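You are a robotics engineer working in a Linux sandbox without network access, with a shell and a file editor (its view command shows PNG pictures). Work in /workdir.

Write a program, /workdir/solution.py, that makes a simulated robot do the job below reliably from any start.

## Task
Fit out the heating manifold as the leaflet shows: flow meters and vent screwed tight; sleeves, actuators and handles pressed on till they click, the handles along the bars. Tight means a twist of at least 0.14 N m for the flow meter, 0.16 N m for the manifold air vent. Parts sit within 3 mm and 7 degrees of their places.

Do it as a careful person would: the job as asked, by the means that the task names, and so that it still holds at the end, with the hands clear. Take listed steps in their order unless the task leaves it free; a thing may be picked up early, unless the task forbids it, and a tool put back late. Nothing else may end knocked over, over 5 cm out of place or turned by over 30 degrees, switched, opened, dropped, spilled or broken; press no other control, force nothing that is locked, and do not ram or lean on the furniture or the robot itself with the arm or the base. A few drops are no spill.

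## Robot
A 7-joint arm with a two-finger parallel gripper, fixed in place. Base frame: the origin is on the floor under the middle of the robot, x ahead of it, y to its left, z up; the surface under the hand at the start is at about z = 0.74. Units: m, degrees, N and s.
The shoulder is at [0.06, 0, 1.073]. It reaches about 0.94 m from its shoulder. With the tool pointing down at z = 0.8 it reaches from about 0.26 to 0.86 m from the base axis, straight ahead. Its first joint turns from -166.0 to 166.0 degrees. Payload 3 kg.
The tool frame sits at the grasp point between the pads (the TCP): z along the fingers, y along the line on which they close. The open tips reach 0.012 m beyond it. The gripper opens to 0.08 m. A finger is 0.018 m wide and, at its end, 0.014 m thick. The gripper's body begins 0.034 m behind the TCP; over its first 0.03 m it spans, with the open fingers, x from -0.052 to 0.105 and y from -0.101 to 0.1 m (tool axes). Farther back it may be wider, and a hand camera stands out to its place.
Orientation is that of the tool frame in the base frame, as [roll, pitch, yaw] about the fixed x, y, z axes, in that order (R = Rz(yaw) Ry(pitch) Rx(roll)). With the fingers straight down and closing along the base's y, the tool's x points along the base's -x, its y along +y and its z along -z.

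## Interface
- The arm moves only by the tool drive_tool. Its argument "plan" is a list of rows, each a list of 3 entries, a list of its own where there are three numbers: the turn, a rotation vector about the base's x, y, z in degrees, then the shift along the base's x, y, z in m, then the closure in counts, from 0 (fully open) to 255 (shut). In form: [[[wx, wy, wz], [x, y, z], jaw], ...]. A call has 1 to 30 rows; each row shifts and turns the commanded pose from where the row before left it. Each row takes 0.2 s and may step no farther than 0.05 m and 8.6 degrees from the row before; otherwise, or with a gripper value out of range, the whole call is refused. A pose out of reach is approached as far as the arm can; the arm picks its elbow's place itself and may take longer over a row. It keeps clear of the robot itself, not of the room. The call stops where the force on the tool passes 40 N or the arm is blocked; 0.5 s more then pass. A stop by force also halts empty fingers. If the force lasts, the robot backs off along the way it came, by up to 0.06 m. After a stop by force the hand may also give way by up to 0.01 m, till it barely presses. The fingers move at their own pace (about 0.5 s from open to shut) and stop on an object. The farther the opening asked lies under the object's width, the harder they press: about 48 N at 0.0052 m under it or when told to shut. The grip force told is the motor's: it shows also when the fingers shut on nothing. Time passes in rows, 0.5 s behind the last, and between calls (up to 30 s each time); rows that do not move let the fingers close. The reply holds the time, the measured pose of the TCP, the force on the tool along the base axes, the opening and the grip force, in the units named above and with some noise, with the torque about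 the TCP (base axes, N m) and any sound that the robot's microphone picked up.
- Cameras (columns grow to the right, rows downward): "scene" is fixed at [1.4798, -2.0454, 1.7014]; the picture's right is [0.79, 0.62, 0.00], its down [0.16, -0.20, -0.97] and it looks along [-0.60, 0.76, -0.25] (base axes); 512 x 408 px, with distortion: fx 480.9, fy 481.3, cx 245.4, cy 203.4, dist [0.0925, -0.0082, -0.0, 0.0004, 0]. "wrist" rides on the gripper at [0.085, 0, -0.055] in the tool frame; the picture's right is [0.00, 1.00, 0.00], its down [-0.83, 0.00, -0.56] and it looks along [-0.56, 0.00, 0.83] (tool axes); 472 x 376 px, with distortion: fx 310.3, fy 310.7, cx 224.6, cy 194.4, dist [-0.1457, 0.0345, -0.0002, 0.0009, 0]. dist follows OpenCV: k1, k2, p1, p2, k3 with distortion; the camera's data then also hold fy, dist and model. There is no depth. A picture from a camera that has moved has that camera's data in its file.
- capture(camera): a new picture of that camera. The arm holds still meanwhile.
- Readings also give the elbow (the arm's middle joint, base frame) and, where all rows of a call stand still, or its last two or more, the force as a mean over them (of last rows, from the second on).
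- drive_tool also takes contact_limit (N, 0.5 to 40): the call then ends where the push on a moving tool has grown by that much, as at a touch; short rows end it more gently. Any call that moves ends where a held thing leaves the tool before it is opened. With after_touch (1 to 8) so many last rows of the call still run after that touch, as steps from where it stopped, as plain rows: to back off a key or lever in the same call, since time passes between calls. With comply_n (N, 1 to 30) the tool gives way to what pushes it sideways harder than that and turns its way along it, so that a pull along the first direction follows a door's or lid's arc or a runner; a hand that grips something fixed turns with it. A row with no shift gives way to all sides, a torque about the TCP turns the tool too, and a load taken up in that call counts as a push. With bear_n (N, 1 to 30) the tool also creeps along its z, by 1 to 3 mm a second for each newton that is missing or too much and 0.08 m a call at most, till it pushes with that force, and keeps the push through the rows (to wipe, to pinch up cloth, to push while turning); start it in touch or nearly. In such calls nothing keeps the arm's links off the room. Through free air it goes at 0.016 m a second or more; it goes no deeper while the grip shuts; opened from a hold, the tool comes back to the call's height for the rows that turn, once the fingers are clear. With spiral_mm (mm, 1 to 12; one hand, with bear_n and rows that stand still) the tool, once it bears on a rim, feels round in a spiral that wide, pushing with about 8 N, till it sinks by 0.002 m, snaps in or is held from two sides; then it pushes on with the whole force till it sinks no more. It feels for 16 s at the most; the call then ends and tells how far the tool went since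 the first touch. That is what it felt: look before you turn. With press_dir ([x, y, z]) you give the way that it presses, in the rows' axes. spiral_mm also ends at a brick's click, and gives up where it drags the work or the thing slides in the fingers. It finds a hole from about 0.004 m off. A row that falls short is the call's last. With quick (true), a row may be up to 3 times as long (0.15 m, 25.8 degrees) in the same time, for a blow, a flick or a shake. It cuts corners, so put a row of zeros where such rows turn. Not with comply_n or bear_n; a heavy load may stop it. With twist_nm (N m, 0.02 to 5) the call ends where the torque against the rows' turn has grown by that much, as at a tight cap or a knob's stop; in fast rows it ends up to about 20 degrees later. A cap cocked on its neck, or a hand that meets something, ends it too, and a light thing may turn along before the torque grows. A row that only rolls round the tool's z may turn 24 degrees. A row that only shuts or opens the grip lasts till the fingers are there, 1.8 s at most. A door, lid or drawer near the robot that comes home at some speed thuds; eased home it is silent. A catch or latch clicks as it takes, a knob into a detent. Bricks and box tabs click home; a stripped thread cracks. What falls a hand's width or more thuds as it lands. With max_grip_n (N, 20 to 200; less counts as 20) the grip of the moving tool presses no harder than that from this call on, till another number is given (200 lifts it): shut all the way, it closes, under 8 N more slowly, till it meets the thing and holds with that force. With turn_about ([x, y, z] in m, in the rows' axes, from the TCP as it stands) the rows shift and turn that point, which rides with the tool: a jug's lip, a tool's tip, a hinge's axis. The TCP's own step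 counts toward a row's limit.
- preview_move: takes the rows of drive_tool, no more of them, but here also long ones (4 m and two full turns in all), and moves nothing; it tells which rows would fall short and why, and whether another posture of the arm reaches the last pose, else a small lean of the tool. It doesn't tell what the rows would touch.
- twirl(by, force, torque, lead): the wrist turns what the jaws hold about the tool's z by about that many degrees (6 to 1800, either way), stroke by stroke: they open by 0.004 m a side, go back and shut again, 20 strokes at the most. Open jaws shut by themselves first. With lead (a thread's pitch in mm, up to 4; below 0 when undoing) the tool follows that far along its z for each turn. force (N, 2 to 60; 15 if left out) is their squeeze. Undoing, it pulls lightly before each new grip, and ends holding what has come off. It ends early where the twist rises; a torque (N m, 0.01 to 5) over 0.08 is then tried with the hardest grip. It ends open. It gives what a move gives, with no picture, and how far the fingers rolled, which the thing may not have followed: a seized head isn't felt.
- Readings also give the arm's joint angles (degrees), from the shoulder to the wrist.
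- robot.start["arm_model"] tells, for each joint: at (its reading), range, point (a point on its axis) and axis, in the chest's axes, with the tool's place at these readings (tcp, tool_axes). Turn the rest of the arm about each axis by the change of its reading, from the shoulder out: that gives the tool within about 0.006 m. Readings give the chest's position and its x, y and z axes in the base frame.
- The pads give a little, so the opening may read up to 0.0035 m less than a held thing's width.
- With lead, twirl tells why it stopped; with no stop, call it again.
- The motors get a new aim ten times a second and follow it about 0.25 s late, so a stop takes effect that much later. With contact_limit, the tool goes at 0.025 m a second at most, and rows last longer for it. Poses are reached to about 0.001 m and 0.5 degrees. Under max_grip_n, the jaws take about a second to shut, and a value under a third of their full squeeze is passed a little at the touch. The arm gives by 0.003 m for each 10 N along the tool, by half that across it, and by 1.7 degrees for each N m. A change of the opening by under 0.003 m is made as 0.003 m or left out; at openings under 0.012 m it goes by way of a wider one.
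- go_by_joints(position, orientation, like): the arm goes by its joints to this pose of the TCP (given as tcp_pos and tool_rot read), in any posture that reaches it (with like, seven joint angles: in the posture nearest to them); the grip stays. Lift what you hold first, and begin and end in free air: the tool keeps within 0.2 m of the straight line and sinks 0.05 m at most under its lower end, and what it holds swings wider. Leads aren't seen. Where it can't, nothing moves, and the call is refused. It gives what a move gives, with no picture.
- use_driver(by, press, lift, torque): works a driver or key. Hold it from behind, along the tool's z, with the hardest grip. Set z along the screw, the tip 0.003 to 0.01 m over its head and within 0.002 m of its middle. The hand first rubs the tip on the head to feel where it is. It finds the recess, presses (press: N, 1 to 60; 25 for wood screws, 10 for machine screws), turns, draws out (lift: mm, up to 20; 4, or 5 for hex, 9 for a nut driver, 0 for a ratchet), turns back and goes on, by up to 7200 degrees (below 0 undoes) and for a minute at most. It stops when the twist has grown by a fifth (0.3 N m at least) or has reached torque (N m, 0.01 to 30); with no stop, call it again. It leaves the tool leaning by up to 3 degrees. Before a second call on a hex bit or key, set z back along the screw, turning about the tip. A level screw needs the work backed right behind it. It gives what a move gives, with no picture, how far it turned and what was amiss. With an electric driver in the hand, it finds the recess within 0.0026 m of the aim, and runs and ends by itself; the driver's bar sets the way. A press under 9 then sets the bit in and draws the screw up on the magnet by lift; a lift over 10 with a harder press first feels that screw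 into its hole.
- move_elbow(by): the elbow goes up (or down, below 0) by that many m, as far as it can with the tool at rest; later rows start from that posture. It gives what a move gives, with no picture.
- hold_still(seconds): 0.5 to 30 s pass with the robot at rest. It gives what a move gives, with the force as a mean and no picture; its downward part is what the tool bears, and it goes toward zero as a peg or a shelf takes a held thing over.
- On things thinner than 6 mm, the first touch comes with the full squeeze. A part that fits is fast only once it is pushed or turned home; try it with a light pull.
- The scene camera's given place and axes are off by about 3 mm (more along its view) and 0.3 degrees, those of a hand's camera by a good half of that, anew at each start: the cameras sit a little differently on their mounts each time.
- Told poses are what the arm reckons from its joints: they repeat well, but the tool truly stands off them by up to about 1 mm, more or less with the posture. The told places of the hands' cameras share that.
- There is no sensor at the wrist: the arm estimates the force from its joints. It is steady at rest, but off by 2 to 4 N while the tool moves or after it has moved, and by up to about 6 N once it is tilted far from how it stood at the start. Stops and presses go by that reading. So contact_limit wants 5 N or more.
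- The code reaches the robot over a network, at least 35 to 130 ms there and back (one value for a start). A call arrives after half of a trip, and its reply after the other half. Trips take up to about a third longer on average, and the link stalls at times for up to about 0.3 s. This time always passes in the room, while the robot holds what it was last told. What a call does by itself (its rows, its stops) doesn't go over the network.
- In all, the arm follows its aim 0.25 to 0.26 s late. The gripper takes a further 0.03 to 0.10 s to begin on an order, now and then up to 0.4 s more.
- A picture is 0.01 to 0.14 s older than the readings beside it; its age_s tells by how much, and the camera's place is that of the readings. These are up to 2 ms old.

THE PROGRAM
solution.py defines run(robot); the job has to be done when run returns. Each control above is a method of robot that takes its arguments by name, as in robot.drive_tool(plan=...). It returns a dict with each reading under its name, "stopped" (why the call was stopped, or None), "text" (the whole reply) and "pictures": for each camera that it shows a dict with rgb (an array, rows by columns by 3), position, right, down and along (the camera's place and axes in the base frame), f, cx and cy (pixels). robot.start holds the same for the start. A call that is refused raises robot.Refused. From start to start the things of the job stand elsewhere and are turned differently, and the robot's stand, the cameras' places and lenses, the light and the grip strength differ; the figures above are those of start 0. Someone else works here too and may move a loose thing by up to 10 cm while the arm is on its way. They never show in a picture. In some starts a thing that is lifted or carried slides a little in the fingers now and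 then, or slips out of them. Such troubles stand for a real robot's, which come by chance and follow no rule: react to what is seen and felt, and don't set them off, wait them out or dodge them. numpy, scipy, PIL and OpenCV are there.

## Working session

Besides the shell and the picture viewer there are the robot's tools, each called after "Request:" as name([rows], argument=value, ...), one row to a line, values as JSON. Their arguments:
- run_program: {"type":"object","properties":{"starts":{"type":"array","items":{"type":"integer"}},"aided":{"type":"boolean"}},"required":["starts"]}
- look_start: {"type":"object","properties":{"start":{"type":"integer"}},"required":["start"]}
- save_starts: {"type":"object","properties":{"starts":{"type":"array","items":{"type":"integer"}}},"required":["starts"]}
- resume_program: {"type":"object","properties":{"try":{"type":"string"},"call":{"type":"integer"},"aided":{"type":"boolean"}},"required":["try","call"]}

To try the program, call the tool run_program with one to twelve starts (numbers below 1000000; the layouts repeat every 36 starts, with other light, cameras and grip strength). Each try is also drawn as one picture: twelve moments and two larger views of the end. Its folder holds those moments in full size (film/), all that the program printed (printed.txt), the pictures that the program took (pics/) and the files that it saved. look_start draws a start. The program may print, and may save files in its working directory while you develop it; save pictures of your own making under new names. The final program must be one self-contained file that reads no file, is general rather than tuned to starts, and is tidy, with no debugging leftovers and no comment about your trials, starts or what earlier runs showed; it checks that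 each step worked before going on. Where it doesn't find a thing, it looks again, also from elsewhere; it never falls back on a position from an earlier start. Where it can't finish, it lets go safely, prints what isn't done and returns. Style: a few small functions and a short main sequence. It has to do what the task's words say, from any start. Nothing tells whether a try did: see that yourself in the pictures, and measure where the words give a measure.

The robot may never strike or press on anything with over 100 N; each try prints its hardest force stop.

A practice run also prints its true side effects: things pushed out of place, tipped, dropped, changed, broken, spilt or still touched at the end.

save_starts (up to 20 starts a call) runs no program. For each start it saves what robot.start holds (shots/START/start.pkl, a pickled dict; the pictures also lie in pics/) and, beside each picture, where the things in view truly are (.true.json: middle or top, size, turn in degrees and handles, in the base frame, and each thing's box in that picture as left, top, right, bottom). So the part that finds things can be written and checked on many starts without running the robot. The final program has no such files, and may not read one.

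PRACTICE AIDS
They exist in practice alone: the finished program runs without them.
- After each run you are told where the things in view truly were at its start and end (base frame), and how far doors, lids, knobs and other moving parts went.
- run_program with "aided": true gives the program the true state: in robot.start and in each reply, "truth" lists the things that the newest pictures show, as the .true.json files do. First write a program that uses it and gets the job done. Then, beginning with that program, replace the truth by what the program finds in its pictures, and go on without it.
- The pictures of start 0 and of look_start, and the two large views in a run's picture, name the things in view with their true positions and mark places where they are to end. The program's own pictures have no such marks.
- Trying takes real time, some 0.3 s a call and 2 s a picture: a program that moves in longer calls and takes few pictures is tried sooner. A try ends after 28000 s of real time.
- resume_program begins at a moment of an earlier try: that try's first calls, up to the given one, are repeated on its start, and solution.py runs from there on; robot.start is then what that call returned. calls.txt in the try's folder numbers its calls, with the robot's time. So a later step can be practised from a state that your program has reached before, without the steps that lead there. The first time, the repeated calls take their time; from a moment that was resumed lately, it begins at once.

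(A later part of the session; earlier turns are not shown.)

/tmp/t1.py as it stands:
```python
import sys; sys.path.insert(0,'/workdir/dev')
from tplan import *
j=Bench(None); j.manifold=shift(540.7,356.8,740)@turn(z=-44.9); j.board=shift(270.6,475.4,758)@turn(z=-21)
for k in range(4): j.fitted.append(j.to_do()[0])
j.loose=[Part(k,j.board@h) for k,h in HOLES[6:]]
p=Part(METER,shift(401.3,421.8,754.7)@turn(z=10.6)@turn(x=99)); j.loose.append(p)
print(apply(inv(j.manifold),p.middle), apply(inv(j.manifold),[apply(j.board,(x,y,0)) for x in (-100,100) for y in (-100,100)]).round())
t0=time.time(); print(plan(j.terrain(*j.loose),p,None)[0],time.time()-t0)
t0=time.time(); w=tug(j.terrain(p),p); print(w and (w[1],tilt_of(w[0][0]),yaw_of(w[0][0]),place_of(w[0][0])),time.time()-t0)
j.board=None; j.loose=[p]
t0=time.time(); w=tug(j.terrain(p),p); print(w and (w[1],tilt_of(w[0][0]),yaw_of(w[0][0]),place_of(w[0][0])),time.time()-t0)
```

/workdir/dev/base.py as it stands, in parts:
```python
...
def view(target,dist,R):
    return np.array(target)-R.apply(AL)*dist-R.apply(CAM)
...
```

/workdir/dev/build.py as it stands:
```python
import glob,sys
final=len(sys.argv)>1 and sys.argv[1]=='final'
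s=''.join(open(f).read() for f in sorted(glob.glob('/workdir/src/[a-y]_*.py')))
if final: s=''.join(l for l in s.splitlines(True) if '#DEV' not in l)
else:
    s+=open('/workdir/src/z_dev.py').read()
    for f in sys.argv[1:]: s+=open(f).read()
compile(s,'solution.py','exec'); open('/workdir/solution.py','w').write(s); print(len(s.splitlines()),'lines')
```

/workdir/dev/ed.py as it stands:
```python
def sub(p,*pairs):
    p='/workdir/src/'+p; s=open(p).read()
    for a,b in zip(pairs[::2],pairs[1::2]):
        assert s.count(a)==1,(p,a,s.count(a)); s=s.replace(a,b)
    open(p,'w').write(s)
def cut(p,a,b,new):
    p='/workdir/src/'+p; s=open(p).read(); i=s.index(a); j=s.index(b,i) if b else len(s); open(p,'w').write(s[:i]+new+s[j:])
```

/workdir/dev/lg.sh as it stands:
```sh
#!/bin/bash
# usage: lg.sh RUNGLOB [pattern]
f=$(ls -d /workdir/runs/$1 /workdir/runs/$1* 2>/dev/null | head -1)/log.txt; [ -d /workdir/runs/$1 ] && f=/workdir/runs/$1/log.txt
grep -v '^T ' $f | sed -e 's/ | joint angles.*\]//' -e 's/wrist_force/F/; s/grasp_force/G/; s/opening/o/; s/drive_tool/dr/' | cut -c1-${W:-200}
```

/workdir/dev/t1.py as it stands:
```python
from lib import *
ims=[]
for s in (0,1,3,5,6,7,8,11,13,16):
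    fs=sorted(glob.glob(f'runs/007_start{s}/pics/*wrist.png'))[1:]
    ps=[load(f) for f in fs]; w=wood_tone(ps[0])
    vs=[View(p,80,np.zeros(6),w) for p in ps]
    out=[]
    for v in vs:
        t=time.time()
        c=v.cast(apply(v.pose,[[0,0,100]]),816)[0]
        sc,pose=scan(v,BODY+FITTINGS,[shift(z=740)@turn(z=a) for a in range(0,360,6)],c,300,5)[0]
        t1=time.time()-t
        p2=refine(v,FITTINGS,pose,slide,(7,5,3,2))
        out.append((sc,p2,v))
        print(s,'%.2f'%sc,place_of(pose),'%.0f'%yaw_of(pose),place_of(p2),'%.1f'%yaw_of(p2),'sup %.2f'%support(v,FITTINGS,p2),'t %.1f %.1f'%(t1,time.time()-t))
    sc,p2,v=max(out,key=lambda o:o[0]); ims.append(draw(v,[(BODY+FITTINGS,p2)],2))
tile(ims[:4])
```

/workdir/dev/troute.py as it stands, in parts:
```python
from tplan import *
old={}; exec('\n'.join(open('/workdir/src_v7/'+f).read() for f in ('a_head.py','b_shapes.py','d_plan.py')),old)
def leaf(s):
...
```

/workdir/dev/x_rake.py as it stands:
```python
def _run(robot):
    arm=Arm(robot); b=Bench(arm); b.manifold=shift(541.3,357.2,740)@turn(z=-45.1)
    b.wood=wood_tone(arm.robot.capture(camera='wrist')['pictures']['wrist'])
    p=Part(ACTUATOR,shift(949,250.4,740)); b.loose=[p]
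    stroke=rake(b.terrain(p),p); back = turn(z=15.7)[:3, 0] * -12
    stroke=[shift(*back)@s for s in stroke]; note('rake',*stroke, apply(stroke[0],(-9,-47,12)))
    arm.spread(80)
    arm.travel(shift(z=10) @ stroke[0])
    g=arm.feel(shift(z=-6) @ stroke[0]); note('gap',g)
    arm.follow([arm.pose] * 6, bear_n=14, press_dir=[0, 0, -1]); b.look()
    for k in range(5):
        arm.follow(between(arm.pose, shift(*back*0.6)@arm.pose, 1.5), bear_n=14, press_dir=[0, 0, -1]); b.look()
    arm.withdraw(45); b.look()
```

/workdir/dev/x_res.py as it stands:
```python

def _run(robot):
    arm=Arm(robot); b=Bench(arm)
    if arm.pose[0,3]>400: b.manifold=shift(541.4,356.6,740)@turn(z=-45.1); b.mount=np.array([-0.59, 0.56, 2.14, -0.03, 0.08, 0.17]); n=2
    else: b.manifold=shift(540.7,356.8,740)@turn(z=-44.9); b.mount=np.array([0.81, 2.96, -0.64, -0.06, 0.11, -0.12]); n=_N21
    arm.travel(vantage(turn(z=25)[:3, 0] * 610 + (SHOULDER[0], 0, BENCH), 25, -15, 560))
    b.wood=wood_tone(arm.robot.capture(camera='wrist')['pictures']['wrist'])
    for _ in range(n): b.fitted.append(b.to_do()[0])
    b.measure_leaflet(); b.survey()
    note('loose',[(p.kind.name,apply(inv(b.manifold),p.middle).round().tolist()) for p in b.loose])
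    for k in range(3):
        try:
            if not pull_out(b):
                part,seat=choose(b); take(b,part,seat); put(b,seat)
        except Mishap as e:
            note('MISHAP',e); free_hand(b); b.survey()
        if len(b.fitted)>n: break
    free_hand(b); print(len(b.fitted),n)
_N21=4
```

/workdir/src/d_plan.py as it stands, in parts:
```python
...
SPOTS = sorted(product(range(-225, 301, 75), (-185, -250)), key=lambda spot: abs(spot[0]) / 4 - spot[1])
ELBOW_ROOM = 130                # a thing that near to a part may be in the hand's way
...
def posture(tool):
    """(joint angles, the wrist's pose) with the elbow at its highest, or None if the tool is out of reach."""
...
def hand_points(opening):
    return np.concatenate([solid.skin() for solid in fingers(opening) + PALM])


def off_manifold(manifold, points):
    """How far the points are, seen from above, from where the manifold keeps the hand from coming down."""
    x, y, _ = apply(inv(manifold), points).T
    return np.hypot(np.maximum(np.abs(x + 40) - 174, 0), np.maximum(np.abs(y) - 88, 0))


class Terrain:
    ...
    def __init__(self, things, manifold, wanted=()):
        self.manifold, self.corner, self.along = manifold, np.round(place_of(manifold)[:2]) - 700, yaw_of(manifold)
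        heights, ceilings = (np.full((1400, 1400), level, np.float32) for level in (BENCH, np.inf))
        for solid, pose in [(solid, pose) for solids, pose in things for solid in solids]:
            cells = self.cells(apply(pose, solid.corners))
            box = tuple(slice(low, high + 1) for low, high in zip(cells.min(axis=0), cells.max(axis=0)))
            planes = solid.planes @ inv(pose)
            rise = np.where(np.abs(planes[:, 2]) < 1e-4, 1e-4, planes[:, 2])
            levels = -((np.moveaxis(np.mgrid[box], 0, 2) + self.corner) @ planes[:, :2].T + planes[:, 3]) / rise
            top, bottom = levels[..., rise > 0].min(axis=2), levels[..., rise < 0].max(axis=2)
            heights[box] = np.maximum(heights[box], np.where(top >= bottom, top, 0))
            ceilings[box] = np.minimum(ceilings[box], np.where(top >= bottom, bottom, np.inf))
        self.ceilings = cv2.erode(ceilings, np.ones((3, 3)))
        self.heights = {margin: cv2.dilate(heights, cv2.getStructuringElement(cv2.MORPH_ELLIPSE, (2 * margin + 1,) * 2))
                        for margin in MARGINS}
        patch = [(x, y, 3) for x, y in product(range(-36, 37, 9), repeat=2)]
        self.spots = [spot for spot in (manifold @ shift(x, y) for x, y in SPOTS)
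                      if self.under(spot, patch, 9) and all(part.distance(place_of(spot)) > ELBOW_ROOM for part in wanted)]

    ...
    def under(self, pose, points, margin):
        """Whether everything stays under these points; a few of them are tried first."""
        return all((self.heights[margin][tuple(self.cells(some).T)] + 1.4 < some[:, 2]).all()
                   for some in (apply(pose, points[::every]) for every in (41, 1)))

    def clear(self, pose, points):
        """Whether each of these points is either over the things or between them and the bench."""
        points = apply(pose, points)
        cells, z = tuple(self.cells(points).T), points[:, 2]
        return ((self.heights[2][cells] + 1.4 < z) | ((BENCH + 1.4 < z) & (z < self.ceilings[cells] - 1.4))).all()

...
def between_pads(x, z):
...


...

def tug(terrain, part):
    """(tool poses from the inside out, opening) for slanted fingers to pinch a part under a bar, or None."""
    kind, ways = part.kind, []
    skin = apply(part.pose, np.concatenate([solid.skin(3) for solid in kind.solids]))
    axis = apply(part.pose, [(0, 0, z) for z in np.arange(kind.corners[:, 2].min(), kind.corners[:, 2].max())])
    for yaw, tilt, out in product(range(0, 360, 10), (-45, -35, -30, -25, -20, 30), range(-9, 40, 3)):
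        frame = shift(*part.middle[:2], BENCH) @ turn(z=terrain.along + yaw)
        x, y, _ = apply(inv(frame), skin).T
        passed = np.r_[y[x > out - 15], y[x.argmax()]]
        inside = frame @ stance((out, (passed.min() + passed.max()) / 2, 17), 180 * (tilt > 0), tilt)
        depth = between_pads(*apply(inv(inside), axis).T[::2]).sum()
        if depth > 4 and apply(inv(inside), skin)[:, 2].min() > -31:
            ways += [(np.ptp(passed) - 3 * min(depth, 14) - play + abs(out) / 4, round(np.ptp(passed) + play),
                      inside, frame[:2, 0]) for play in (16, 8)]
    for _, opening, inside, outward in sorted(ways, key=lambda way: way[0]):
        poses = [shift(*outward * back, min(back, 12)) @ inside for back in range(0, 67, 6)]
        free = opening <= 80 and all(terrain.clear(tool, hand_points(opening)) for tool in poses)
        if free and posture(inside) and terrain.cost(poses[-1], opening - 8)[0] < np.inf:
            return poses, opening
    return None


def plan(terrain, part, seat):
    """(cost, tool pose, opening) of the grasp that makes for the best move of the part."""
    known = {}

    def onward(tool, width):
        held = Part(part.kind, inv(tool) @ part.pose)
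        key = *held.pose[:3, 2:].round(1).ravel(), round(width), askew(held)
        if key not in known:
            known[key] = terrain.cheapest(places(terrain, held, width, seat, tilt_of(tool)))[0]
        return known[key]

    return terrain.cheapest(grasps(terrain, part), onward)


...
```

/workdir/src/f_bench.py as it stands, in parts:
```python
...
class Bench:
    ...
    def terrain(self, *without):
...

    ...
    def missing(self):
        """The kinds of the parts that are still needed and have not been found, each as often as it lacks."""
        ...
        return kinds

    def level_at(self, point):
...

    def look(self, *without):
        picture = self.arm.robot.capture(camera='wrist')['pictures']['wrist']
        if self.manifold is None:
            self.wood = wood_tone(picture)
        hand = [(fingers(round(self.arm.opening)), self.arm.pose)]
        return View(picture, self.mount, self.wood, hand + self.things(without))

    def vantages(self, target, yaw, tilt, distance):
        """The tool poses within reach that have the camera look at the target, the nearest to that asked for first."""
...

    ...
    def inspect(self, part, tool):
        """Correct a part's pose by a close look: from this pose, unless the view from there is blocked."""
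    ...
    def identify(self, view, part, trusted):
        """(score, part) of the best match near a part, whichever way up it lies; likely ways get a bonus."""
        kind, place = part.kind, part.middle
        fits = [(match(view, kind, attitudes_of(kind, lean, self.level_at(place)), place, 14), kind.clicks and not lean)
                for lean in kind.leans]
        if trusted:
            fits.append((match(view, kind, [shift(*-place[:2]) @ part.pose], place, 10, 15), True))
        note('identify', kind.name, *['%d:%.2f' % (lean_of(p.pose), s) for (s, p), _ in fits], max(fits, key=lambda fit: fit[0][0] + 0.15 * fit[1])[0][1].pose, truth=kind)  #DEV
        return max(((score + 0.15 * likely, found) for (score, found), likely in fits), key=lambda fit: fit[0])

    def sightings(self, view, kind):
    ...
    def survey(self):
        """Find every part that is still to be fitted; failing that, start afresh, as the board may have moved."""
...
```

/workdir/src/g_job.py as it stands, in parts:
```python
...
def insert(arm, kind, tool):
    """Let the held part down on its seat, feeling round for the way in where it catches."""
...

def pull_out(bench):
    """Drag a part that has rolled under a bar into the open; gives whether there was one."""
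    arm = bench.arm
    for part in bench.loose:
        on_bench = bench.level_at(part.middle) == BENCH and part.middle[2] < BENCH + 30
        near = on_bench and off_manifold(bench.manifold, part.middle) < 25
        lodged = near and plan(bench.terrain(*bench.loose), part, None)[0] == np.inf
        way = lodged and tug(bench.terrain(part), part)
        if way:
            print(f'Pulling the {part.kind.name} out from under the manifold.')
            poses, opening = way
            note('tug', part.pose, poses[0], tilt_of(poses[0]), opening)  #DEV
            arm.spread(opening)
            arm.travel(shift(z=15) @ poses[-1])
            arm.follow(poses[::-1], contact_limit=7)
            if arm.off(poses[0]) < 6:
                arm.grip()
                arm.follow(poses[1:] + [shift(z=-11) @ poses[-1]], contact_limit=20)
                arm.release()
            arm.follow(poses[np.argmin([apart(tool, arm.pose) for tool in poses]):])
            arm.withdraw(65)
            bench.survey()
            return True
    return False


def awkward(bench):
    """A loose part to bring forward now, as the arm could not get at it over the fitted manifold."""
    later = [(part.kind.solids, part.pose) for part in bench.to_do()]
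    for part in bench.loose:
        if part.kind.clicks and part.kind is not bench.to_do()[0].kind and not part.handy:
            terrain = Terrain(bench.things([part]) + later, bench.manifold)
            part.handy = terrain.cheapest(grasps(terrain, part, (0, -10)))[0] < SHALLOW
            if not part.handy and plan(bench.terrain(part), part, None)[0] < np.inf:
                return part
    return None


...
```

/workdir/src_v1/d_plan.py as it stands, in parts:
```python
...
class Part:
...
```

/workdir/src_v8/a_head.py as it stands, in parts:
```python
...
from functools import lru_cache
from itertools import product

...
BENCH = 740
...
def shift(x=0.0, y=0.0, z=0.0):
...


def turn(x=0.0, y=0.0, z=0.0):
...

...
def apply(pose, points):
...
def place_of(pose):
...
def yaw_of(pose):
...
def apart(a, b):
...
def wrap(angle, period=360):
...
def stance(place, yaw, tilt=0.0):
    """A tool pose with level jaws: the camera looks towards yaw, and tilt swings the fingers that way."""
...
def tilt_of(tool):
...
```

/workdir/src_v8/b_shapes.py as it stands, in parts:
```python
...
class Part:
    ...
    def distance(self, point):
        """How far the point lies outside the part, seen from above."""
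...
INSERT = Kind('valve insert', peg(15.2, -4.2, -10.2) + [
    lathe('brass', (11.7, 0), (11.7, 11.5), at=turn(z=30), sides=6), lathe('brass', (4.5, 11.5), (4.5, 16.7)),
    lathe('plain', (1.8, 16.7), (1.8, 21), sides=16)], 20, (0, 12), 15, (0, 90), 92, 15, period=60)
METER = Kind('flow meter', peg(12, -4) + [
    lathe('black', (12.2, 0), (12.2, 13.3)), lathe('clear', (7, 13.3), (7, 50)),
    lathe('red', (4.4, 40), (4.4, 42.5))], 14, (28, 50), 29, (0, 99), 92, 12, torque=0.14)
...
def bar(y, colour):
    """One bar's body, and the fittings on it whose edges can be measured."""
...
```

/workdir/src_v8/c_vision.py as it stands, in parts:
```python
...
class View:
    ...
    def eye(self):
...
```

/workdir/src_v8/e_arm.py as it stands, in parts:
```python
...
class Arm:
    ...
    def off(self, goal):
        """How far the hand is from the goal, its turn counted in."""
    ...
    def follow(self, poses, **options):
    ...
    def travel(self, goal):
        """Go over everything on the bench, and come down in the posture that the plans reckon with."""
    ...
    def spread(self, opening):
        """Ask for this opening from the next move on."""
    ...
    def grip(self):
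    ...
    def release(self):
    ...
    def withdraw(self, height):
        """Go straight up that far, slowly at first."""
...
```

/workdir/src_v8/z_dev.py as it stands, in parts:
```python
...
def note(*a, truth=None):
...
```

```bash
cd /workdir/dev; cat > /tmp/e9.py <<'EOF'
import sys; sys.path.insert(0,'/workdir/dev')
from ed import *
cut('d_plan.py','def tug(','def plan(','''def pinches(terrain, part):
    """Ways for slanted fingers to close on a lying part from the side, each (cost, opening, tool pose, way back)."""
    skin = apply(part.pose, np.concatenate([solid.skin(2) for solid in part.kind.solids]))
    for yaw in range(0, 360, 10):
        frame = shift(*part.middle[:2], BENCH) @ turn(z=terrain.along + yaw)
        points = apply(inv(frame), skin)
        for out in range(-9, int(points[:, 0].max()) + 9, 3):
            passed = points[points[:, 0] > out - 15]
            middle, width = (passed[:, 1].min() + passed[:, 1].max()) / 2, np.ptp(passed[:, 1])
            for tilt, level in product((-45, -35, -30, -25, -20, 30), (17, 20.5)):
                tool = stance((out, middle, level), 180 * (tilt > 0), tilt)
                x, y, z = apply(inv(tool), passed).T
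                met = between_pads(x, z)
                if met.sum() > 5 and z.min() > -31:
                    cost = 2 * width - np.ptp(y[met]) - 2 * min(np.ptp(x[met]) + np.ptp(z[met]), 26) + abs(out) / 4
                    for play in (16, 8):
                        yield cost - play, round(width + play), frame @ tool, frame[:2, 0]


def tug(terrain, part):
    """(tool poses from the inside out, opening) that pull a part from under a bar, or None."""
    for _, opening, inside, outward in sorted(pinches(terrain, part), key=lambda way: way[0]):
        if opening <= 80 and all(terrain.clear(inside, hand_points(each)) for each in (opening, opening // 2)):
            poses = [shift(*outward * back, min(back, 12)) @ inside for back in range(0, 67, 6)]
            free = all(terrain.clear(tool, hand_points(opening)) for tool in poses)
            if free and posture(inside) and terrain.cost(poses[-1], opening - 8)[0] < np.inf:
                return poses, opening
    return None


''')
sub('d_plan.py','''        self.spots = [spot for spot in (manifold @ shift(x, y) for x, y in SPOTS)
                      if self.under(spot, patch, 9) and all(part.distance(place_of(spot)) > ELBOW_ROOM for part in wanted)]''',
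'''        self.spots = [spot for spot in (manifold @ shift(x, y) for x, y in SPOTS) if self.under(spot, patch, 9)
                      and all(part.distance(place_of(spot)) > ELBOW_ROOM for part in wanted)]''')
EOF
cp -r ../src ../src_v9; python3 /tmp/e9.py; cat >> /tmp/t1.py <<'EOF'
def show(p,w):
    if not w: return print(None)
    t=w[0][0]; h=inv(t)@p.pose
    print('open',w[1],'tilt',round(tilt_of(t)),'yaw',round(wrap(yaw_of(t)-yaw_of(j.manifold))),apply(inv(j.manifold),place_of(t)).round(1),'axis in tool',h[:3,2].round(2),'mid',apply(h,p.kind.middle).round(1))
show(p,w)
j.manifold=shift(541.4,356.6,740)@turn(z=-45.1); j.fitted=[]
p=Part(INSERT,shift(514.3,286.1,751.7)@turn(z=144.6)@turn(x=90)); q=Part(INSERT,shift(514.3,286.1,751.7)@turn(z=-35.4)@turn(x=90))
for p in (p,q):
  j.loose=[p]; t0=time.time(); w=tug(j.terrain(p),p); show(p,w); print(time.time()-t0,p.middle)
EOF
python3 /tmp/t1.py
```

```text
[-129.16  -62.99   11.73] [[-326. -239.   18.]
 [-407.  -56.   18.]
 [-143. -158.   18.]
 [-224.   25.   18.]]
inf 2.451972007751465
None 5.001143932342529
(44, np.float64(-19.999999999999996), np.float64(-134.9), array([398.48, 375.72, 760.5 ])) 3.750027656555176
open 44 tilt -20 yaw -90 [-114.1  -87.    20.5] axis in tool [-0.58  0.81 -0.04] mid [ 19.6 -15.1  16.5]
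open 38 tilt -25 yaw -90 [ 30.  -75.1  17. ] axis in tool [ 0.89 -0.17  0.42] mid [5.9 0.3 8.6]
0.6972291469573975 [515.98 288.46 751.7 ]
open 38 tilt -25 yaw -90 [ 31.8 -74.8  17. ] axis in tool [-0.89  0.17 -0.42] mid [ 0.5 -0.5  6.1]
0.6058213710784912 [512.62 283.74 751.7 ]
```

```bash
cd /workdir/dev; cat > /tmp/e10.py <<'EOF'
import sys; sys.path.insert(0,'/workdir/dev')
from ed import *
sub('d_plan.py','''            poses = [shift(*outward * back, min(back, 12)) @ inside for back in range(0, 67, 6)]
            free = all(terrain.clear(tool, hand_points(opening)) for tool in poses)
            if free and posture(inside) and terrain.cost(poses[-1], opening - 8)[0] < np.inf:
''','''            poses = [shift(*outward * back, min(back, 12)) @ inside for back in range(0, 67, 6)]
            poses = list(takewhile(lambda tool: terrain.clear(tool, hand_points(opening)), poses))
            if len(poses) > 4 and posture(inside) and terrain.cost(poses[-1], opening - 8)[0] < np.inf:
''')
sub('a_head.py','from itertools import product','from itertools import product, takewhile')
sub('f_bench.py','''    def look(self, *without):''','''    def shaded(self, part):
        """Whether a part is on the bench so near to the manifold that it may be under a bar."""
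        on_bench = self.level_at(part.middle) == BENCH and part.middle[2] < BENCH + 30
        return on_bench and off_manifold(self.manifold, part.middle) < 25

    def look(self, *without):''',
'''        return max(((score + 0.15 * likely, found) for (score, found), likely in fits), key=lambda fit: fit[0])
''','''        score, found = max(((score + 0.15 * likely, found) for (score, found), likely in fits), key=lambda fit: fit[0])
        return score + 0.3 * (self.shaded(found) and view.eye[2] < BENCH + 260), found      # edges are faint in shade
''')
cut('g_job.py','def pull_out(','def awkward(','''def drag(arm, poses, opening):
    """Go in along the poses, pinch what is there and bring it out; gives whether there was anything."""
    arm.spread(opening)
    arm.travel(shift(z=15) @ poses[-1])
    arm.follow(poses[::-1], contact_limit=7)
    caught = arm.off(poses[0]) < 9
    if caught:
        arm.grip()
        caught = arm.opening > 3
        arm.follow(poses[1:] + [shift(z=-11) @ poses[-1]], contact_limit=20)
        arm.release()
    arm.follow(poses[np.argmin([apart(tool, arm.pose) for tool in poses]):])
    arm.withdraw(65)
    return caught


def pull_out(bench):
    """Drag a part that has rolled under a bar into the open; gives whether that was tried."""
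    for part in bench.loose:
        if bench.shaded(part) and plan(bench.terrain(*bench.loose), part, None)[0] == np.inf:
            outward = yaw_of(bench.manifold) + np.copysign(90, -apply(inv(bench.manifold), part.middle)[1])
            bench.arm.spread(80)
            bench.inspect(part, next(bench.vantages(part.middle, outward, 5, 220), bench.arm.pose))
            way = tug(bench.terrain(part), part)
            if way:
                print(f'Pulling the {part.kind.name} out from under the manifold.')
                note('tug', part.pose, way[0][0], tilt_of(way[0][0]), way[1])  #DEV
                if not drag(bench.arm, *way):
                    bench.refuted.append(part)
                bench.survey()
                return True
    return False


''')
sub('g_job.py','outward = yaw_of(bench.manifold) + np.copysign(90, -apply(inv(bench.manifold), part.middle)[1])','inward = yaw_of(bench.manifold) - np.copysign(90, apply(inv(bench.manifold), part.middle)[1])','part.middle, outward, 5, 220','part.middle, inward, 5, 220')
EOF
python3 /tmp/e10.py; sed -i 's/^j.loose=\[Part(k,j.board@h) for k,h in HOLES\[6:\]\]/j.loose=[Part(k,j.board@h) for k,h in HOLES[6:8]]/' /tmp/t1.py; python3 /tmp/t1.py; cd ..; awk 'length>120 && !/#DEV/ {print FILENAME": "FNR": "length}' src/[a-y]*.py
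```

```text
[-129.16  -62.99   11.73] [[-326. -239.   18.]
 [-407.  -56.   18.]
 [-143. -158.   18.]
 [-224.   25.   18.]]
inf 2.7751386165618896
(44, np.float64(-19.999999999999996), np.float64(-134.9), array([398.48, 375.72, 760.5 ])) 5.076765775680542
(44, np.float64(-19.999999999999996), np.float64(-134.9), array([398.48, 375.72, 760.5 ])) 4.332913160324097
open 44 tilt -20 yaw -90 [-114.1  -87.    20.5] axis in tool [-0.58  0.81 -0.04] mid [ 19.6 -15.1  16.5]
open 38 tilt -25 yaw -90 [ 30.  -75.1  17. ] axis in tool [ 0.89 -0.17  0.42] mid [5.9 0.3 8.6]
0.7972300052642822 [515.98 288.46 751.7 ]
open 38 tilt -25 yaw -90 [ 31.8 -74.8  17. ] axis in tool [-0.89  0.17 -0.42] mid [ 0.5 -0.5  6.1]
0.6761760711669922 [512.62 283.74 751.7 ]
```

```bash
cd /workdir; python3 - <<'EOF'
s=open('dev/x_res.py').read()
s=s.replace("for k in range(3):","for k in range(5):").replace("if len(b.fitted)>n: break","note('loose',[(p.kind.name,apply(inv(b.manifold),p.middle).round().tolist()) for p in b.loose if p.kind is METER])\n        if not b.missing() and not any(b.shaded(p) for p in b.loose if p.kind is METER): break")
open('dev/x_res.py','w').write(s)
EOF
python3 dev/build.py dev/x_res.py
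```

```text
1543 lines
```

Request:
resume_program(try="031_start21", call=173, aided=true)

```text
start 21: the program ran to its end; ended at 1723 s after 371 calls; force stops 0; side effects: none; picture: runs/033_start21/film.png
truly, at the start (base frame, m): red thermometer middle [0.231, 0.562, 0.757], turned -20.0 degrees; blue thermometer middle [0.295, 0.539, 0.757], turned -20.0 degrees; valve actuator middle [0.768, 0.42, 0.767], turned -15.0 degrees; flow meter middle [0.207, 0.498, 0.777], turned -20.0 degrees; locking sleeve middle [0.68, 0.275, 0.755], turned -67.0 degrees; valve actuator middle [0.819, 0.355, 0.767], turned -76.0 degrees; flow meter middle [0.271, 0.475, 0.777], turned -20.0 degrees; locking sleeve middle [0.743, 0.333, 0.755], turned -7.0 degrees; valve actuator middle [0.818, 0.236, 0.767], turned -36.0 degrees; flow meter middle [0.335, 0.452, 0.777], turned -20.0 degrees; locking sleeve middle [0.724, 0.14, 0.755], turned -8.0 degrees; red butterfly handle middle [0.601, 0.117, 0.751], turned -14.0 degrees; blue butterfly handle middle [0.827, 0.149, 0.751], turned -48.0 degrees
truly, at the end (base frame, m): red thermometer middle [0.23, 0.562, 0.757], turned -19.0 degrees; blue thermometer middle [0.294, 0.539, 0.757], turned -19.0 degrees; valve actuator middle [0.768, 0.42, 0.767], turned -15.0 degrees; flow meter middle [0.543, 0.281, 0.851], turned 2.0 degrees; locking sleeve middle [0.68, 0.275, 0.755], turned -67.0 degrees; valve actuator middle [0.623, 0.014, 0.767], turned 34.0 degrees; flow meter middle [0.504, 0.32, 0.851], turned -20.0 degrees; locking sleeve middle [0.743, 0.333, 0.755], turned -7.0 degrees; valve actuator middle [0.818, 0.236, 0.767], turned -36.0 degrees; locking sleeve middle [0.724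, 0.14, 0.755], turned -8.0 degrees; manifold air vent middle [0.358, 0.28, 0.772], turned -10.0 degrees; red butterfly handle middle [0.601, 0.117, 0.751], turned -14.0 degrees; blue butterfly handle middle [0.827, 0.149, 0.751], turned -48.0 degrees; drilled parts board middle [0.272, 0.475, 0.749], turned -19.0 degrees
Pulling the flow meter out from under the manifold.
The flow meter has shifted between the pads.
Trying again, as there is no room to put down the flow meter.
Trying again, as there is no room to put down the flow meter.
Trying again, as there is no room to put down the flow meter.
Trying again, as there is no room to put down the flow meter.
5 4
real 3577 s
```

```bash
cd /workdir; W=190 dev/lg.sh 033_start21 | grep -E "^# (loose|tug|plan|MISHAP|RETRY|held|exposure|board)|identify flow.* 9[0-9]:1\.|identify flow meter 0:1|max_grip|left the" | cut -c1-190 | awk '{ if ($2=="loose") print substr($0,1,120); else print }' | head -90
```

```text
# board 0.48 <269.6 480.8 758.0 y-21.0 l0.0>
# identify flow meter 0:1.22 98:1.35 <418.9 233.4 754.7 y134.6 l99> | err [0.6, -0.8, 0.8] yaw -52.0 tilt 99
# identify flow meter 0:1.18 98:1.36 <418.9 233.4 754.7 y134.5 l99> | err [0.6, -0.8, 0.8] yaw -52.0 tilt 99
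# identify flow meter 0:0.65 99:1.06 0:0.55 <366.0 455.9 772.7 y98.3 l99> | err [-57.5, 50.2, 18.8] yaw 175.0 tilt 99
# identify flow meter 0:1.02 98:1.07 <368.6 443.9 754.7 y127.9 l99> | err [-51.2, 29.4, 0.8] yaw 175.0 tilt 99
# identify flow meter 0:0.94 99:1.02 <392.5 418.6 754.7 y-164.5 l99> | err [-7.4, -2.4, 0.8] yaw 175.0 tilt 99
# identify flow meter 0:0.91 99:1.36 <399.8 420.7 754.7 y-165.2 l99> | err [-0.4, -0.4, 0.8] yaw 175.0 tilt 99
# identify flow meter 0:1.05 98:0.86 <391.9 415.1 752.0 y1.9 l0.0> | err [-13.1, 12.1, 20.0] yaw 175.0 tilt 99
# loose [('blue thermometer', [-302.0, -45.0, 17.0]), ('red thermometer', [-364.0, -71.0, 17.0]), ('air vent', [-241.0, 
# identify flow meter 0:0.96 98:0.93 99:1.36 <400.0 420.8 754.7 y-164.7 l99> | err [-0.1, -0.3, 0.8] yaw 175.0 tilt 99
# exposure 1
# tug <400.0 420.8 754.7 y-164.7 l99> <399.7 374.0 760.5 y-134.9 l160> -20.00 43
53 dr {'plan': 1, 'max_grip_n': 45} t=634.4 p=[399.8, 374.0, 760.1] r=[-180.0, -20.2, 45.1] F: [2.0, 0.5, -2.7] | mean force: [1.91, 0.38, -2.44] | o: 0.0 | G: 26.9
# identify flow meter 0:1.20 98:1.37 <418.1 233.7 754.7 y135.8 l99> | err [0.0, -0.7, 0.8] yaw -52.0 tilt 99
# identify flow meter 0:1.19 98:1.38 <418.2 233.7 754.7 y135.8 l99> | err [0.1, -0.8, 0.8] yaw -52.0 tilt 99
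# identify flow meter 0:0.58 98:1.28 <366.9 442.0 754.7 y136.7 l99> | err [-62.9, 0.4, 0.8] yaw -143.0 tilt 99
# identify flow meter 0:1.11 99:0.77 <410.9 441.0 752.0 y-12.2 l0.0> | err [-6.1, 13.0, 20.0] yaw -143.0 tilt 99
# identify flow meter 0:1.13 99:0.76 <411.4 440.9 752.0 y12.0 l0.0> | err [-5.6, 12.9, 20.0] yaw -143.0 tilt 99
# identify flow meter 0:1.08 99:0.96 <394.3 430.4 752.0 y0.3 l0.0> | err [-22.7, 2.4, 20.0] yaw -143.0 tilt 99
# identify flow meter 0:1.27 99:0.48 <375.8 438.5 752.0 y-0.7 l0.0> | err [-41.2, 10.5, 20.0] yaw -143.0 tilt 99
# identify flow meter 0:1.02 98:-0.66 <405.2 436.5 752.0 y14.3 l0.0> | err [-11.8, 8.5, 20.0] yaw -143.0 tilt 99
# identify flow meter 0:0.72 98:1.07 <406.2 442.4 754.7 y-140.4 l99> | err [1.2, -0.1, 0.8] yaw -143.0 tilt 99
# identify flow meter 0:1.03 98:0.23 <410.1 438.8 752.0 y-5.4 l0.0> | err [-6.9, 10.8, 20.0] yaw -143.0 tilt 99
# identify flow meter 0:0.94 99:1.43 <406.3 443.7 754.7 y-144.6 l99> | err [0.2, 0.4, 0.8] yaw -143.0 tilt 99
# identify flow meter 0:0.92 98:1.36 <406.6 443.6 754.7 y-141.7 l99> | err [1.2, 0.9, 0.8] yaw -143.0 tilt 99
# loose [('flow meter', [0.0, -192.0, 12.0]), ('flow meter', [-138.0, -36.0, 12.0])]
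# identify flow meter 0:0.92 98:0.88 98:1.19 <405.5 443.2 754.7 y-144.9 l99> | err [-0.7, -0.1, 0.8] yaw -143.0 tilt 99
# exposure 1
# plan flow meter 807.50 <398.3 213.1 754.2 y45.8 l180> 0.00 32
# identify flow meter 0:0.92 99:1.60 98:1.60 <417.8 233.4 754.7 y135.7 l99> | err [-0.3, -1.0, 0.8] yaw -52.0 tilt 99
# exposure 1
# plan flow meter 807.51 <397.8 212.9 754.2 y45.7 l180> 0.00 32
177 dr {'plan': 1, 'max_grip_n': 45} t=976.3 p=[397.4, 212.9, 753.7] r=[-180.0, -0.3, -134.5] F: [2.0, 0.7, -1.9] | mean force: [2.04, 0.53, -1.81] | o: 0.0126 | G: 36.1
# held 0.52 <408.5 227.1 827.5 y-134.7 l122> before 0.45 slid 41.33 lean 22.74 | err [9.8, -10.4, 25.5] yaw 37.0 tilt 99
# RETRY there is no room to put down the flow meter
# RETRY there is no room to put down the flow meter
# RETRY there is no room to put down the flow meter
# RETRY there is no room to put down the flow meter
# MISHAP the flow meter cannot be put down
# identify flow meter 0:1.01 98:1.11 <393.3 233.9 754.7 y-133.1 l99> | err [0.1, -0.9, 0.8] yaw 35.0 tilt 99
# identify flow meter 0:1.03 98:1.10 <393.7 234.3 754.7 y-131.8 l99> | err [0.7, -0.3, 0.8] yaw 35.0 tilt 99
# identify flow meter 0:0.98 98:1.11 <394.4 233.0 754.7 y-131.1 l99> | err [1.6, -1.4, 0.8] yaw 35.0 tilt 99
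# identify flow meter 0:1.04 98:1.11 <394.4 233.0 754.7 y-131.7 l99> | err [1.4, -1.5, 0.8] yaw 35.0 tilt 99
# identify flow meter 0:1.17 99:1.52 <393.7 235.0 754.7 y-132.6 l99> | err [0.5, 0.3, 0.8] yaw 35.0 tilt 99
# identify flow meter 0:1.17 98:1.52 <393.7 235.0 754.7 y-132.7 l99> | err [0.5, 0.3, 0.8] yaw 35.0 tilt 99
# identify flow meter 0:1.12 99:0.24 <410.6 441.3 752.0 y-0.5 l0.0> | err [-6.4, 13.3, 20.0] yaw -143.0 tilt 99
# identify flow meter 0:1.12 99:0.75 <410.6 441.3 752.0 y-3.3 l0.0> | err [-6.4, 13.3, 20.0] yaw -143.0 tilt 99
# identify flow meter 0:1.10 99:-0.06 <410.6 441.4 752.0 y0.5 l0.0> | err [-6.4, 13.4, 20.0] yaw -143.0 tilt 99
# identify flow meter 0:1.05 98:1.02 <389.8 429.2 752.0 y-17.5 l0.0> | err [-27.2, 1.2, 20.0] yaw -143.0 tilt 99
# identify flow meter 0:1.02 99:0.23 <376.6 449.0 752.0 y-7.6 l0.0> | err [-40.4, 21.0, 20.0] yaw -143.0 tilt 99
# identify flow meter 0:1.00 99:0.49 <381.5 443.0 752.0 y0.1 l0.0> | err [-35.5, 15.0, 20.0] yaw -143.0 tilt 99
# identify flow meter 0:1.17 99:0.49 <378.9 441.7 752.0 y0.9 l0.0> | err [-38.1, 13.7, 20.0] yaw -143.0 tilt 99
# identify flow meter 0:1.06 98:0.97 <404.5 436.5 752.0 y-6.7 l0.0> | err [-12.5, 8.5, 20.0] yaw -143.0 tilt 99
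# identify flow meter 0:0.72 98:1.05 <406.5 442.7 754.7 y-140.7 l99> | err [1.4, 0.1, 0.8] yaw -143.0 tilt 99
# identify flow meter 0:1.02 98:0.28 <409.8 438.4 752.0 y0.1 l0.0> | err [-7.2, 10.4, 20.0] yaw -143.0 tilt 99
# identify flow meter 0:0.91 98:1.51 <406.4 443.9 754.7 y-145.1 l99> | err [0.1, 0.5, 0.8] yaw -143.0 tilt 99
# identify flow meter 0:1.00 98:1.18 <407.3 444.3 754.7 y-133.2 l99> | err [4.0, 3.4, 0.8] yaw -143.0 tilt 99
# loose [('flow meter', [1.0, -189.0, 12.0]), ('flow meter', [-138.0, -36.0, 12.0])]
# identify flow meter 0:0.84 98:0.72 98:1.18 <405.5 443.3 754.7 y-145.0 l99> | err [-0.8, -0.1, 0.8] yaw -143.0 tilt 99
# exposure 1
# plan flow meter 492.64 <421.5 209.4 757.9 y-42.7 l130> -50.00 32
# identify flow meter 0:0.83 98:1.59 98:1.58 <393.0 234.2 754.7 y-132.5 l99> | err [-0.2, -0.5, 0.8] yaw 35.0 tilt 99
# exposure 1
# plan flow meter 492.57 <420.9 208.7 757.9 y-42.5 l130> -50.00 32
311 dr {'plan': 1, 'max_grip_n': 45} t=1433.4 p=[420.7, 208.7, 758.2] r=[179.8, -50.0, 137.5] F: [0.7, 1.6, -0.1] | mean force: [0.75, 1.63, -0.16] | o: 0.0129 | G: 36.4
# held 0.63 <409.4 224.9 792.1 y-135.0 l3.0> before 0.62 slid 2.12 lean 2.16 | err [-0.2, 0.8, 1.1] yaw -79.0 tilt 5
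# loose [('flow meter', [-138.0, -37.0, 12.0]), ('flow meter', [1.0, -185.0, 31.0])]
# identify flow meter 0:0.84 99:0.96 98:1.21 <405.4 443.4 754.7 y-144.8 l99> | err [-0.7, 0.0, 0.8] yaw -143.0 tilt 99
# exposure 1
# plan flow meter 2.88 <410.7 225.4 781.0 y75.1 l180> 0.00 32
# identify flow meter 0:1.81 98:0.11 0:1.81 <411.9 224.1 752.0 y-142.3 l0.0> | err [-0.1, 0.1, 0.0] yaw -80.0 tilt 0
# exposure 1
# plan flow meter 5.00 <411.9 224.1 781.0 y75.1 l180> 0.00 32
331 dr {'plan': 1, 'max_grip_n': 45} t=1510.9 p=[412.2, 224.6, 781.1] r=[179.9, -0.2, -104.7] F: [1.9, 0.8, -0.6] | mean force: [2.03, 0.9, -0.52] | o: 0.014 | G: 35.8
# held 0.52 <504.8 318.2 886.8 y-90.0 l2.6> before 0.52 slid 4.03 lean 2.44 | err [0.5, -2.3, 2.8] yaw -27.0 tilt 0
# loose [('flow meter', [-138.0, -37.0, 12.0])]
# identify flow meter 0:0.91 99:0.99 98:1.20 <405.4 443.3 754.7 y-144.7 l99> | err [-0.8, 0.0, 0.8] yaw -143.0 tilt 99
# exposure 1
# plan air vent 303.87 <359.1 517.2 788.0 y125.1 l180> 0.00 52
# exposure 1
# plan air vent 303.87 <358.3 516.4 788.0 y125.1 l180> 0.00 52
360 dr {'plan': 1, 'max_grip_n': 45} t=1703.0 p=[358.2, 515.7, 787.5] r=[180.0, -0.2, -54.9] F: [1.4, 0.1, 0.0] | mean force: [1.52, 0.17, 0.03] | o: 0.0336 | G: 35.9
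# held 0.49 <356.0 278.8 792.1 y-21.7 l0.7> before 0.50 slid 1.49 lean 0.83 | err [-1.2, 0.7, -0.7] yaw -10.0 tilt 1
# loose [('flow meter', [-138.0, -37.0, 12.0])]
```

View /workdir/runs/033_start21/film.png

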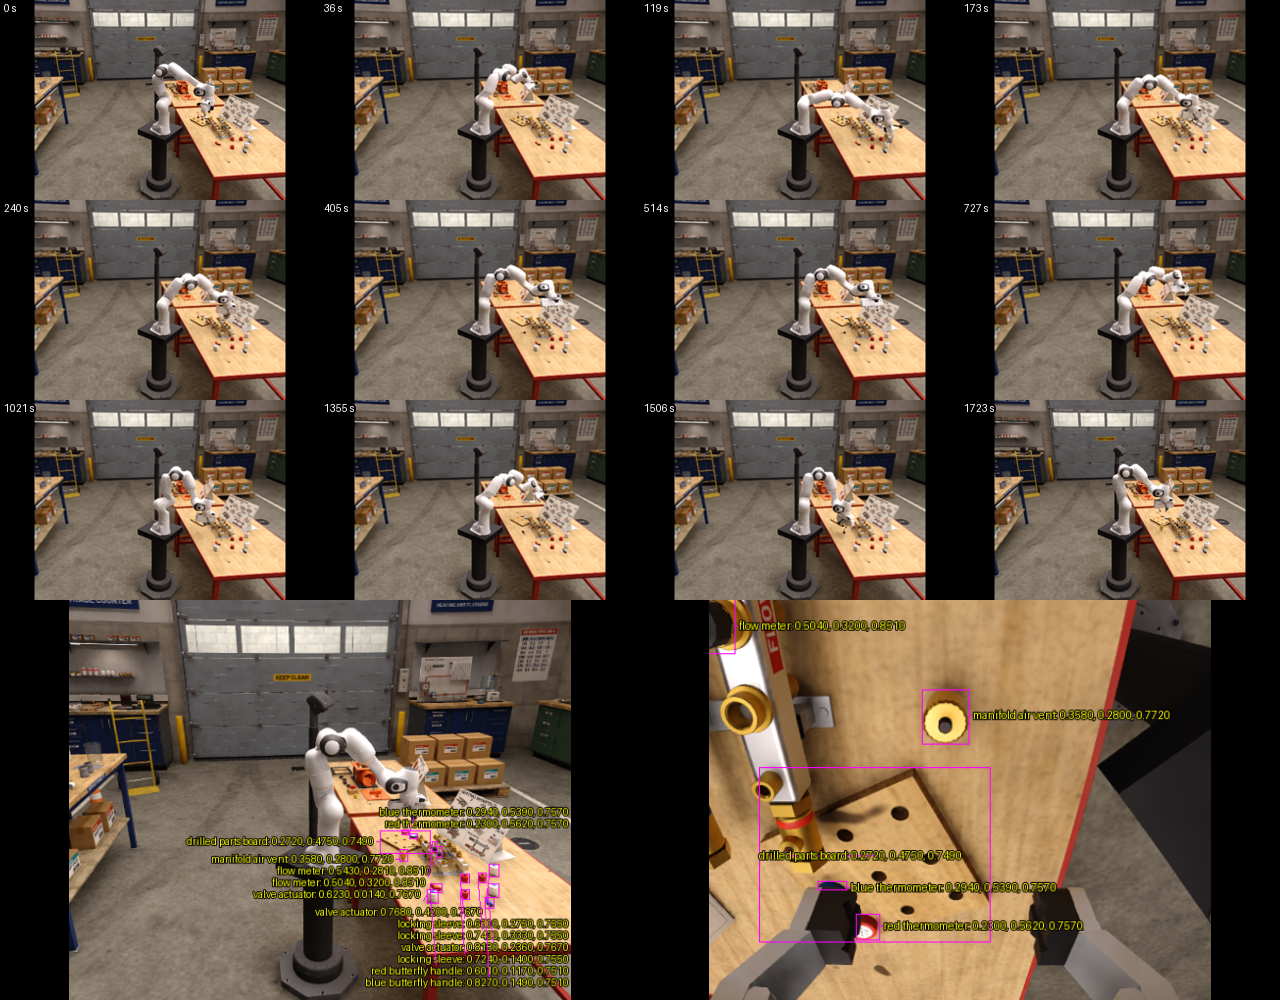

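```bash
cd /workdir; cp -r src src_v10; python3 dev/build.py final; cp solution.py final_v2.py; python3 -m pyflakes solution.py 2>&1 | head; grep -n "note(\|#DEV\|\.scores" solution.py; python3 -c "import solution"
```

```text
1446 lines
python3.13: No module named pyflakes
```

Request:
run_program(starts=[32,33,34,35])

```text
start 32: the program ran to its end; ended at 1750 s after 526 calls; force stops 0; side effects: none; picture: runs/034_start32/film.png
truly, at the start (base frame, m): valve insert middle [0.32, 0.52, 0.761], turned -13.0 degrees; red thermometer middle [0.327, 0.712, 0.757], turned -47.0 degrees; blue thermometer middle [0.373, 0.663, 0.757], turned -47.0 degrees; valve actuator middle [0.763, 0.421, 0.767], turned -23.0 degrees; flow meter middle [0.277, 0.666, 0.777], turned -47.0 degrees; locking sleeve middle [0.699, 0.307, 0.755], turned -38.0 degrees; valve actuator middle [0.833, 0.278, 0.767], turned -17.0 degrees; flow meter middle [0.323, 0.616, 0.777], turned -47.0 degrees; locking sleeve middle [0.81, 0.193, 0.755], turned -22.0 degrees; valve actuator middle [0.93, 0.227, 0.767], turned -16.0 degrees; flow meter middle [0.37, 0.567, 0.777], turned -47.0 degrees; locking sleeve middle [0.776, 0.076, 0.755], turned -55.0 degrees; manifold air vent middle [0.419, 0.613, 0.778], turned -47.0 degrees; red butterfly handle middle [0.548, 0.153, 0.751], turned -75.0 degrees; blue butterfly handle middle [0.673, 0.043, 0.751], turned -72.0 degrees
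truly, at the end (base frame, m): red thermometer middle [0.425, 0.4, 0.831], turned -7.0 degrees; blue thermometer middle [0.499, 0.473, 0.831], turned -14.0 degrees; valve actuator middle [0.578, 0.394, 0.848], turned -96.0 degrees; locking sleeve middle [0.465, 0.359, 0.835], turned -5.0 degrees; valve actuator middle [0.539, 0.433, 0.848], turned -77.0 degrees; locking sleeve middle [0.504, 0.32, 0.835], turned 60.0 degrees; valve actuator middle [0.617, 0.355, 0.848], turned 180.0 degrees; locking sleeve middle [0.543, 0.281, 0.835], turned 59.0 degrees; manifold air vent middle [0.584, 0.24, 0.853], turned -5.0 degrees; red butterfly handle middle [0.38, 0.444, 0.835], turned -45.0 degrees; blue butterfly handle middle [0.454, 0.518, 0.835], turned -45.0 degrees; drilled parts board middle [0.323, 0.616, 0.749], turned -47.0 degrees; manifold leaflet middle [0.508, 0.769, 0.873], turned -39.0 degrees
The valve insert has shifted between the pads.
Looking again, as stopped in row 4: the held thing left the tool; the commanded pose is now the measured one.
Looking again, as stopped in row 7: the held thing left the tool; the commanded pose is now the measured one.
Looking again, as stopped in row 22: the held thing left the tool; the commanded pose is now the measured one.
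The red handle has shifted between the pads.
The manifold is fitted out.

start 33: the program ran to its end; ended at 1398 s after 470 calls; force stops 0; side effects: none; picture: runs/034_start33/film.png
truly, at the start (base frame, m): valve insert middle [0.194, 0.562, 0.761], turned -15.0 degrees; valve insert middle [0.26, 0.545, 0.761], turned 2.0 degrees; valve insert middle [0.325, 0.527, 0.761], turned 19.0 degrees; red thermometer middle [0.229, 0.694, 0.757], turned -15.0 degrees; blue thermometer middle [0.295, 0.676, 0.757], turned -15.0 degrees; valve actuator middle [0.681, 0.394, 0.767], turned -15.0 degrees; flow meter middle [0.212, 0.628, 0.777], turned -15.0 degrees; locking sleeve middle [0.659, 0.183, 0.755], turned -34.0 degrees; valve actuator middle [0.722, 0.289, 0.767], turned -56.0 degrees; flow meter middle [0.277, 0.61, 0.777], turned -15.0 degrees; locking sleeve middle [0.743, 0.179, 0.755], turned -47.0 degrees; valve actuator middle [0.823, 0.169, 0.767], turned -13.0 degrees; flow meter middle [0.343, 0.593, 0.777], turned -15.0 degrees; locking sleeve middle [0.722, 0.051, 0.755], turned -27.0 degrees; manifold air vent middle [0.361, 0.658, 0.778], turned -15.0 degrees; red butterfly handle middle [0.615, 0.158, 0.751], turned -46.0 degrees
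truly, at the end (base frame, m): red thermometer middle [0.425, 0.399, 0.831], turned 0.0 degrees; blue thermometer middle [0.498, 0.473, 0.831], turned 6.0 degrees; valve actuator middle [0.539, 0.433, 0.848], turned 91.0 degrees; locking sleeve middle [0.543, 0.282, 0.835], turned 0.0 degrees; valve actuator middle [0.617, 0.355, 0.848], turned 62.0 degrees; locking sleeve middle [0.504, 0.32, 0.835], turned 33.0 degrees; valve actuator middle [0.578, 0.394, 0.848], turned 61.0 degrees; locking sleeve middle [0.465, 0.359, 0.835], turned 60.0 degrees; manifold air vent middle [0.584, 0.241, 0.853], turned 17.0 degrees; red butterfly handle middle [0.38, 0.444, 0.835], turned 135.0 degrees; blue butterfly handle middle [0.454, 0.518, 0.835], turned -45.0 degrees; drilled parts board middle [0.277, 0.61, 0.749], turned -15.0 degrees; manifold leaflet middle [0.617, 0.76, 0.873], turned -32.0 degrees
The valve insert has shifted between the pads.
Looking again, as stopped in row 4: the held thing left the tool; the commanded pose is now the measured one.
The manifold is fitted out.

start 34: the program ran to its end; ended at 1272 s after 440 calls; force stops 0; side effects: none; picture: runs/034_start34/film.png
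truly, at the start (base frame, m): valve actuator middle [0.702, 0.392, 0.767], turned -29.0 degrees; locking sleeve middle [0.707, 0.268, 0.755], turned -60.0 degrees; valve actuator middle [0.839, 0.344, 0.767], turned -28.0 degrees; locking sleeve middle [0.747, 0.181, 0.755], turned -22.0 degrees; valve actuator middle [0.794, 0.255, 0.767], turned -32.0 degrees; locking sleeve middle [0.817, 0.076, 0.755], turned -33.0 degrees; manifold air vent middle [0.334, 0.54, 0.778], turned -43.0 degrees; red butterfly handle middle [0.505, 0.172, 0.751], turned -46.0 degrees; blue butterfly handle middle [0.568, 0.101, 0.751], turned -61.0 degrees
truly, at the end (base frame, m): red thermometer middle [0.425, 0.399, 0.831], turned -18.0 degrees; blue thermometer middle [0.499, 0.473, 0.831], turned -30.0 degrees; valve actuator middle [0.539, 0.433, 0.848], turned -94.0 degrees; locking sleeve middle [0.465, 0.359, 0.835], turned 82.0 degrees; valve actuator middle [0.617, 0.355, 0.848], turned -179.0 degrees; locking sleeve middle [0.504, 0.32, 0.835], turned 62.0 degrees; valve actuator middle [0.578, 0.394, 0.848], turned 41.0 degrees; locking sleeve middle [0.543, 0.281, 0.835], turned 48.0 degrees; manifold air vent middle [0.584, 0.24, 0.853], turned -10.0 degrees; red butterfly handle middle [0.38, 0.444, 0.835], turned 134.0 degrees; blue butterfly handle middle [0.454, 0.518, 0.835], turned -45.0 degrees; drilled parts board middle [0.238, 0.536, 0.749], turned -43.0 degrees; manifold leaflet middle [0.52, 0.816, 0.873], turned -38.0 degrees
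Looking again, as the actuator is not where it was seen.
The manifold is fitted out.

start 35: the program ran to its end; ended at 1385 s after 394 calls; force stops 0; side effects: none; picture: runs/034_start35/film.png
truly, at the start (base frame, m): valve insert middle [0.227, 0.577, 0.761], turned -21.0 degrees; valve insert middle [0.29, 0.553, 0.761], turned -4.0 degrees; valve insert middle [0.354, 0.53, 0.761], turned 13.0 degrees; red thermometer middle [0.274, 0.705, 0.757], turned -21.0 degrees; blue thermometer middle [0.338, 0.681, 0.757], turned -21.0 degrees; valve actuator middle [0.715, 0.338, 0.767], turned -74.0 degrees; flow meter middle [0.25, 0.641, 0.777], turned -21.0 degrees; locking sleeve middle [0.593, 0.155, 0.755], turned -47.0 degrees; valve actuator middle [0.769, 0.379, 0.767], turned -58.0 degrees; flow meter middle [0.314, 0.617, 0.777], turned -21.0 degrees; locking sleeve middle [0.697, 0.228, 0.755], turned -74.0 degrees; valve actuator middle [0.867, 0.166, 0.767], turned -81.0 degrees; flow meter middle [0.378, 0.593, 0.777], turned -21.0 degrees; locking sleeve middle [0.808, 0.069, 0.755], turned -54.0 degrees; manifold air vent middle [0.402, 0.657, 0.778], turned -21.0 degrees; red butterfly handle middle [0.509, 0.117, 0.751], turned -46.0 degrees
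truly, at the end (base frame, m): red thermometer middle [0.425, 0.399, 0.831], turned 1.0 degrees; blue thermometer middle [0.498, 0.473, 0.831], turned 1.0 degrees; valve actuator middle [0.617, 0.355, 0.848], turned 16.0 degrees; locking sleeve middle [0.504, 0.32, 0.835], turned 35.0 degrees; valve actuator middle [0.578, 0.394, 0.848], turned 37.0 degrees; flow meter middle [0.543, 0.281, 0.851], turned 11.0 degrees; locking sleeve middle [0.465, 0.359, 0.835], turned -70.0 degrees; valve actuator middle [0.539, 0.433, 0.848], turned -126.0 degrees; locking sleeve middle [0.543, 0.281, 0.835], turned 31.0 degrees; manifold air vent middle [0.584, 0.24, 0.853], turned 25.0 degrees; red butterfly handle middle [0.38, 0.444, 0.835], turned -45.0 degrees; blue butterfly handle middle [0.454, 0.518, 0.835], turned -45.0 degrees; drilled parts board middle [0.314, 0.617, 0.749], turned -20.0 degrees; manifold leaflet middle [0.56, 0.801, 0.873], turned -27.0 degrees
The manifold is fitted out.
```

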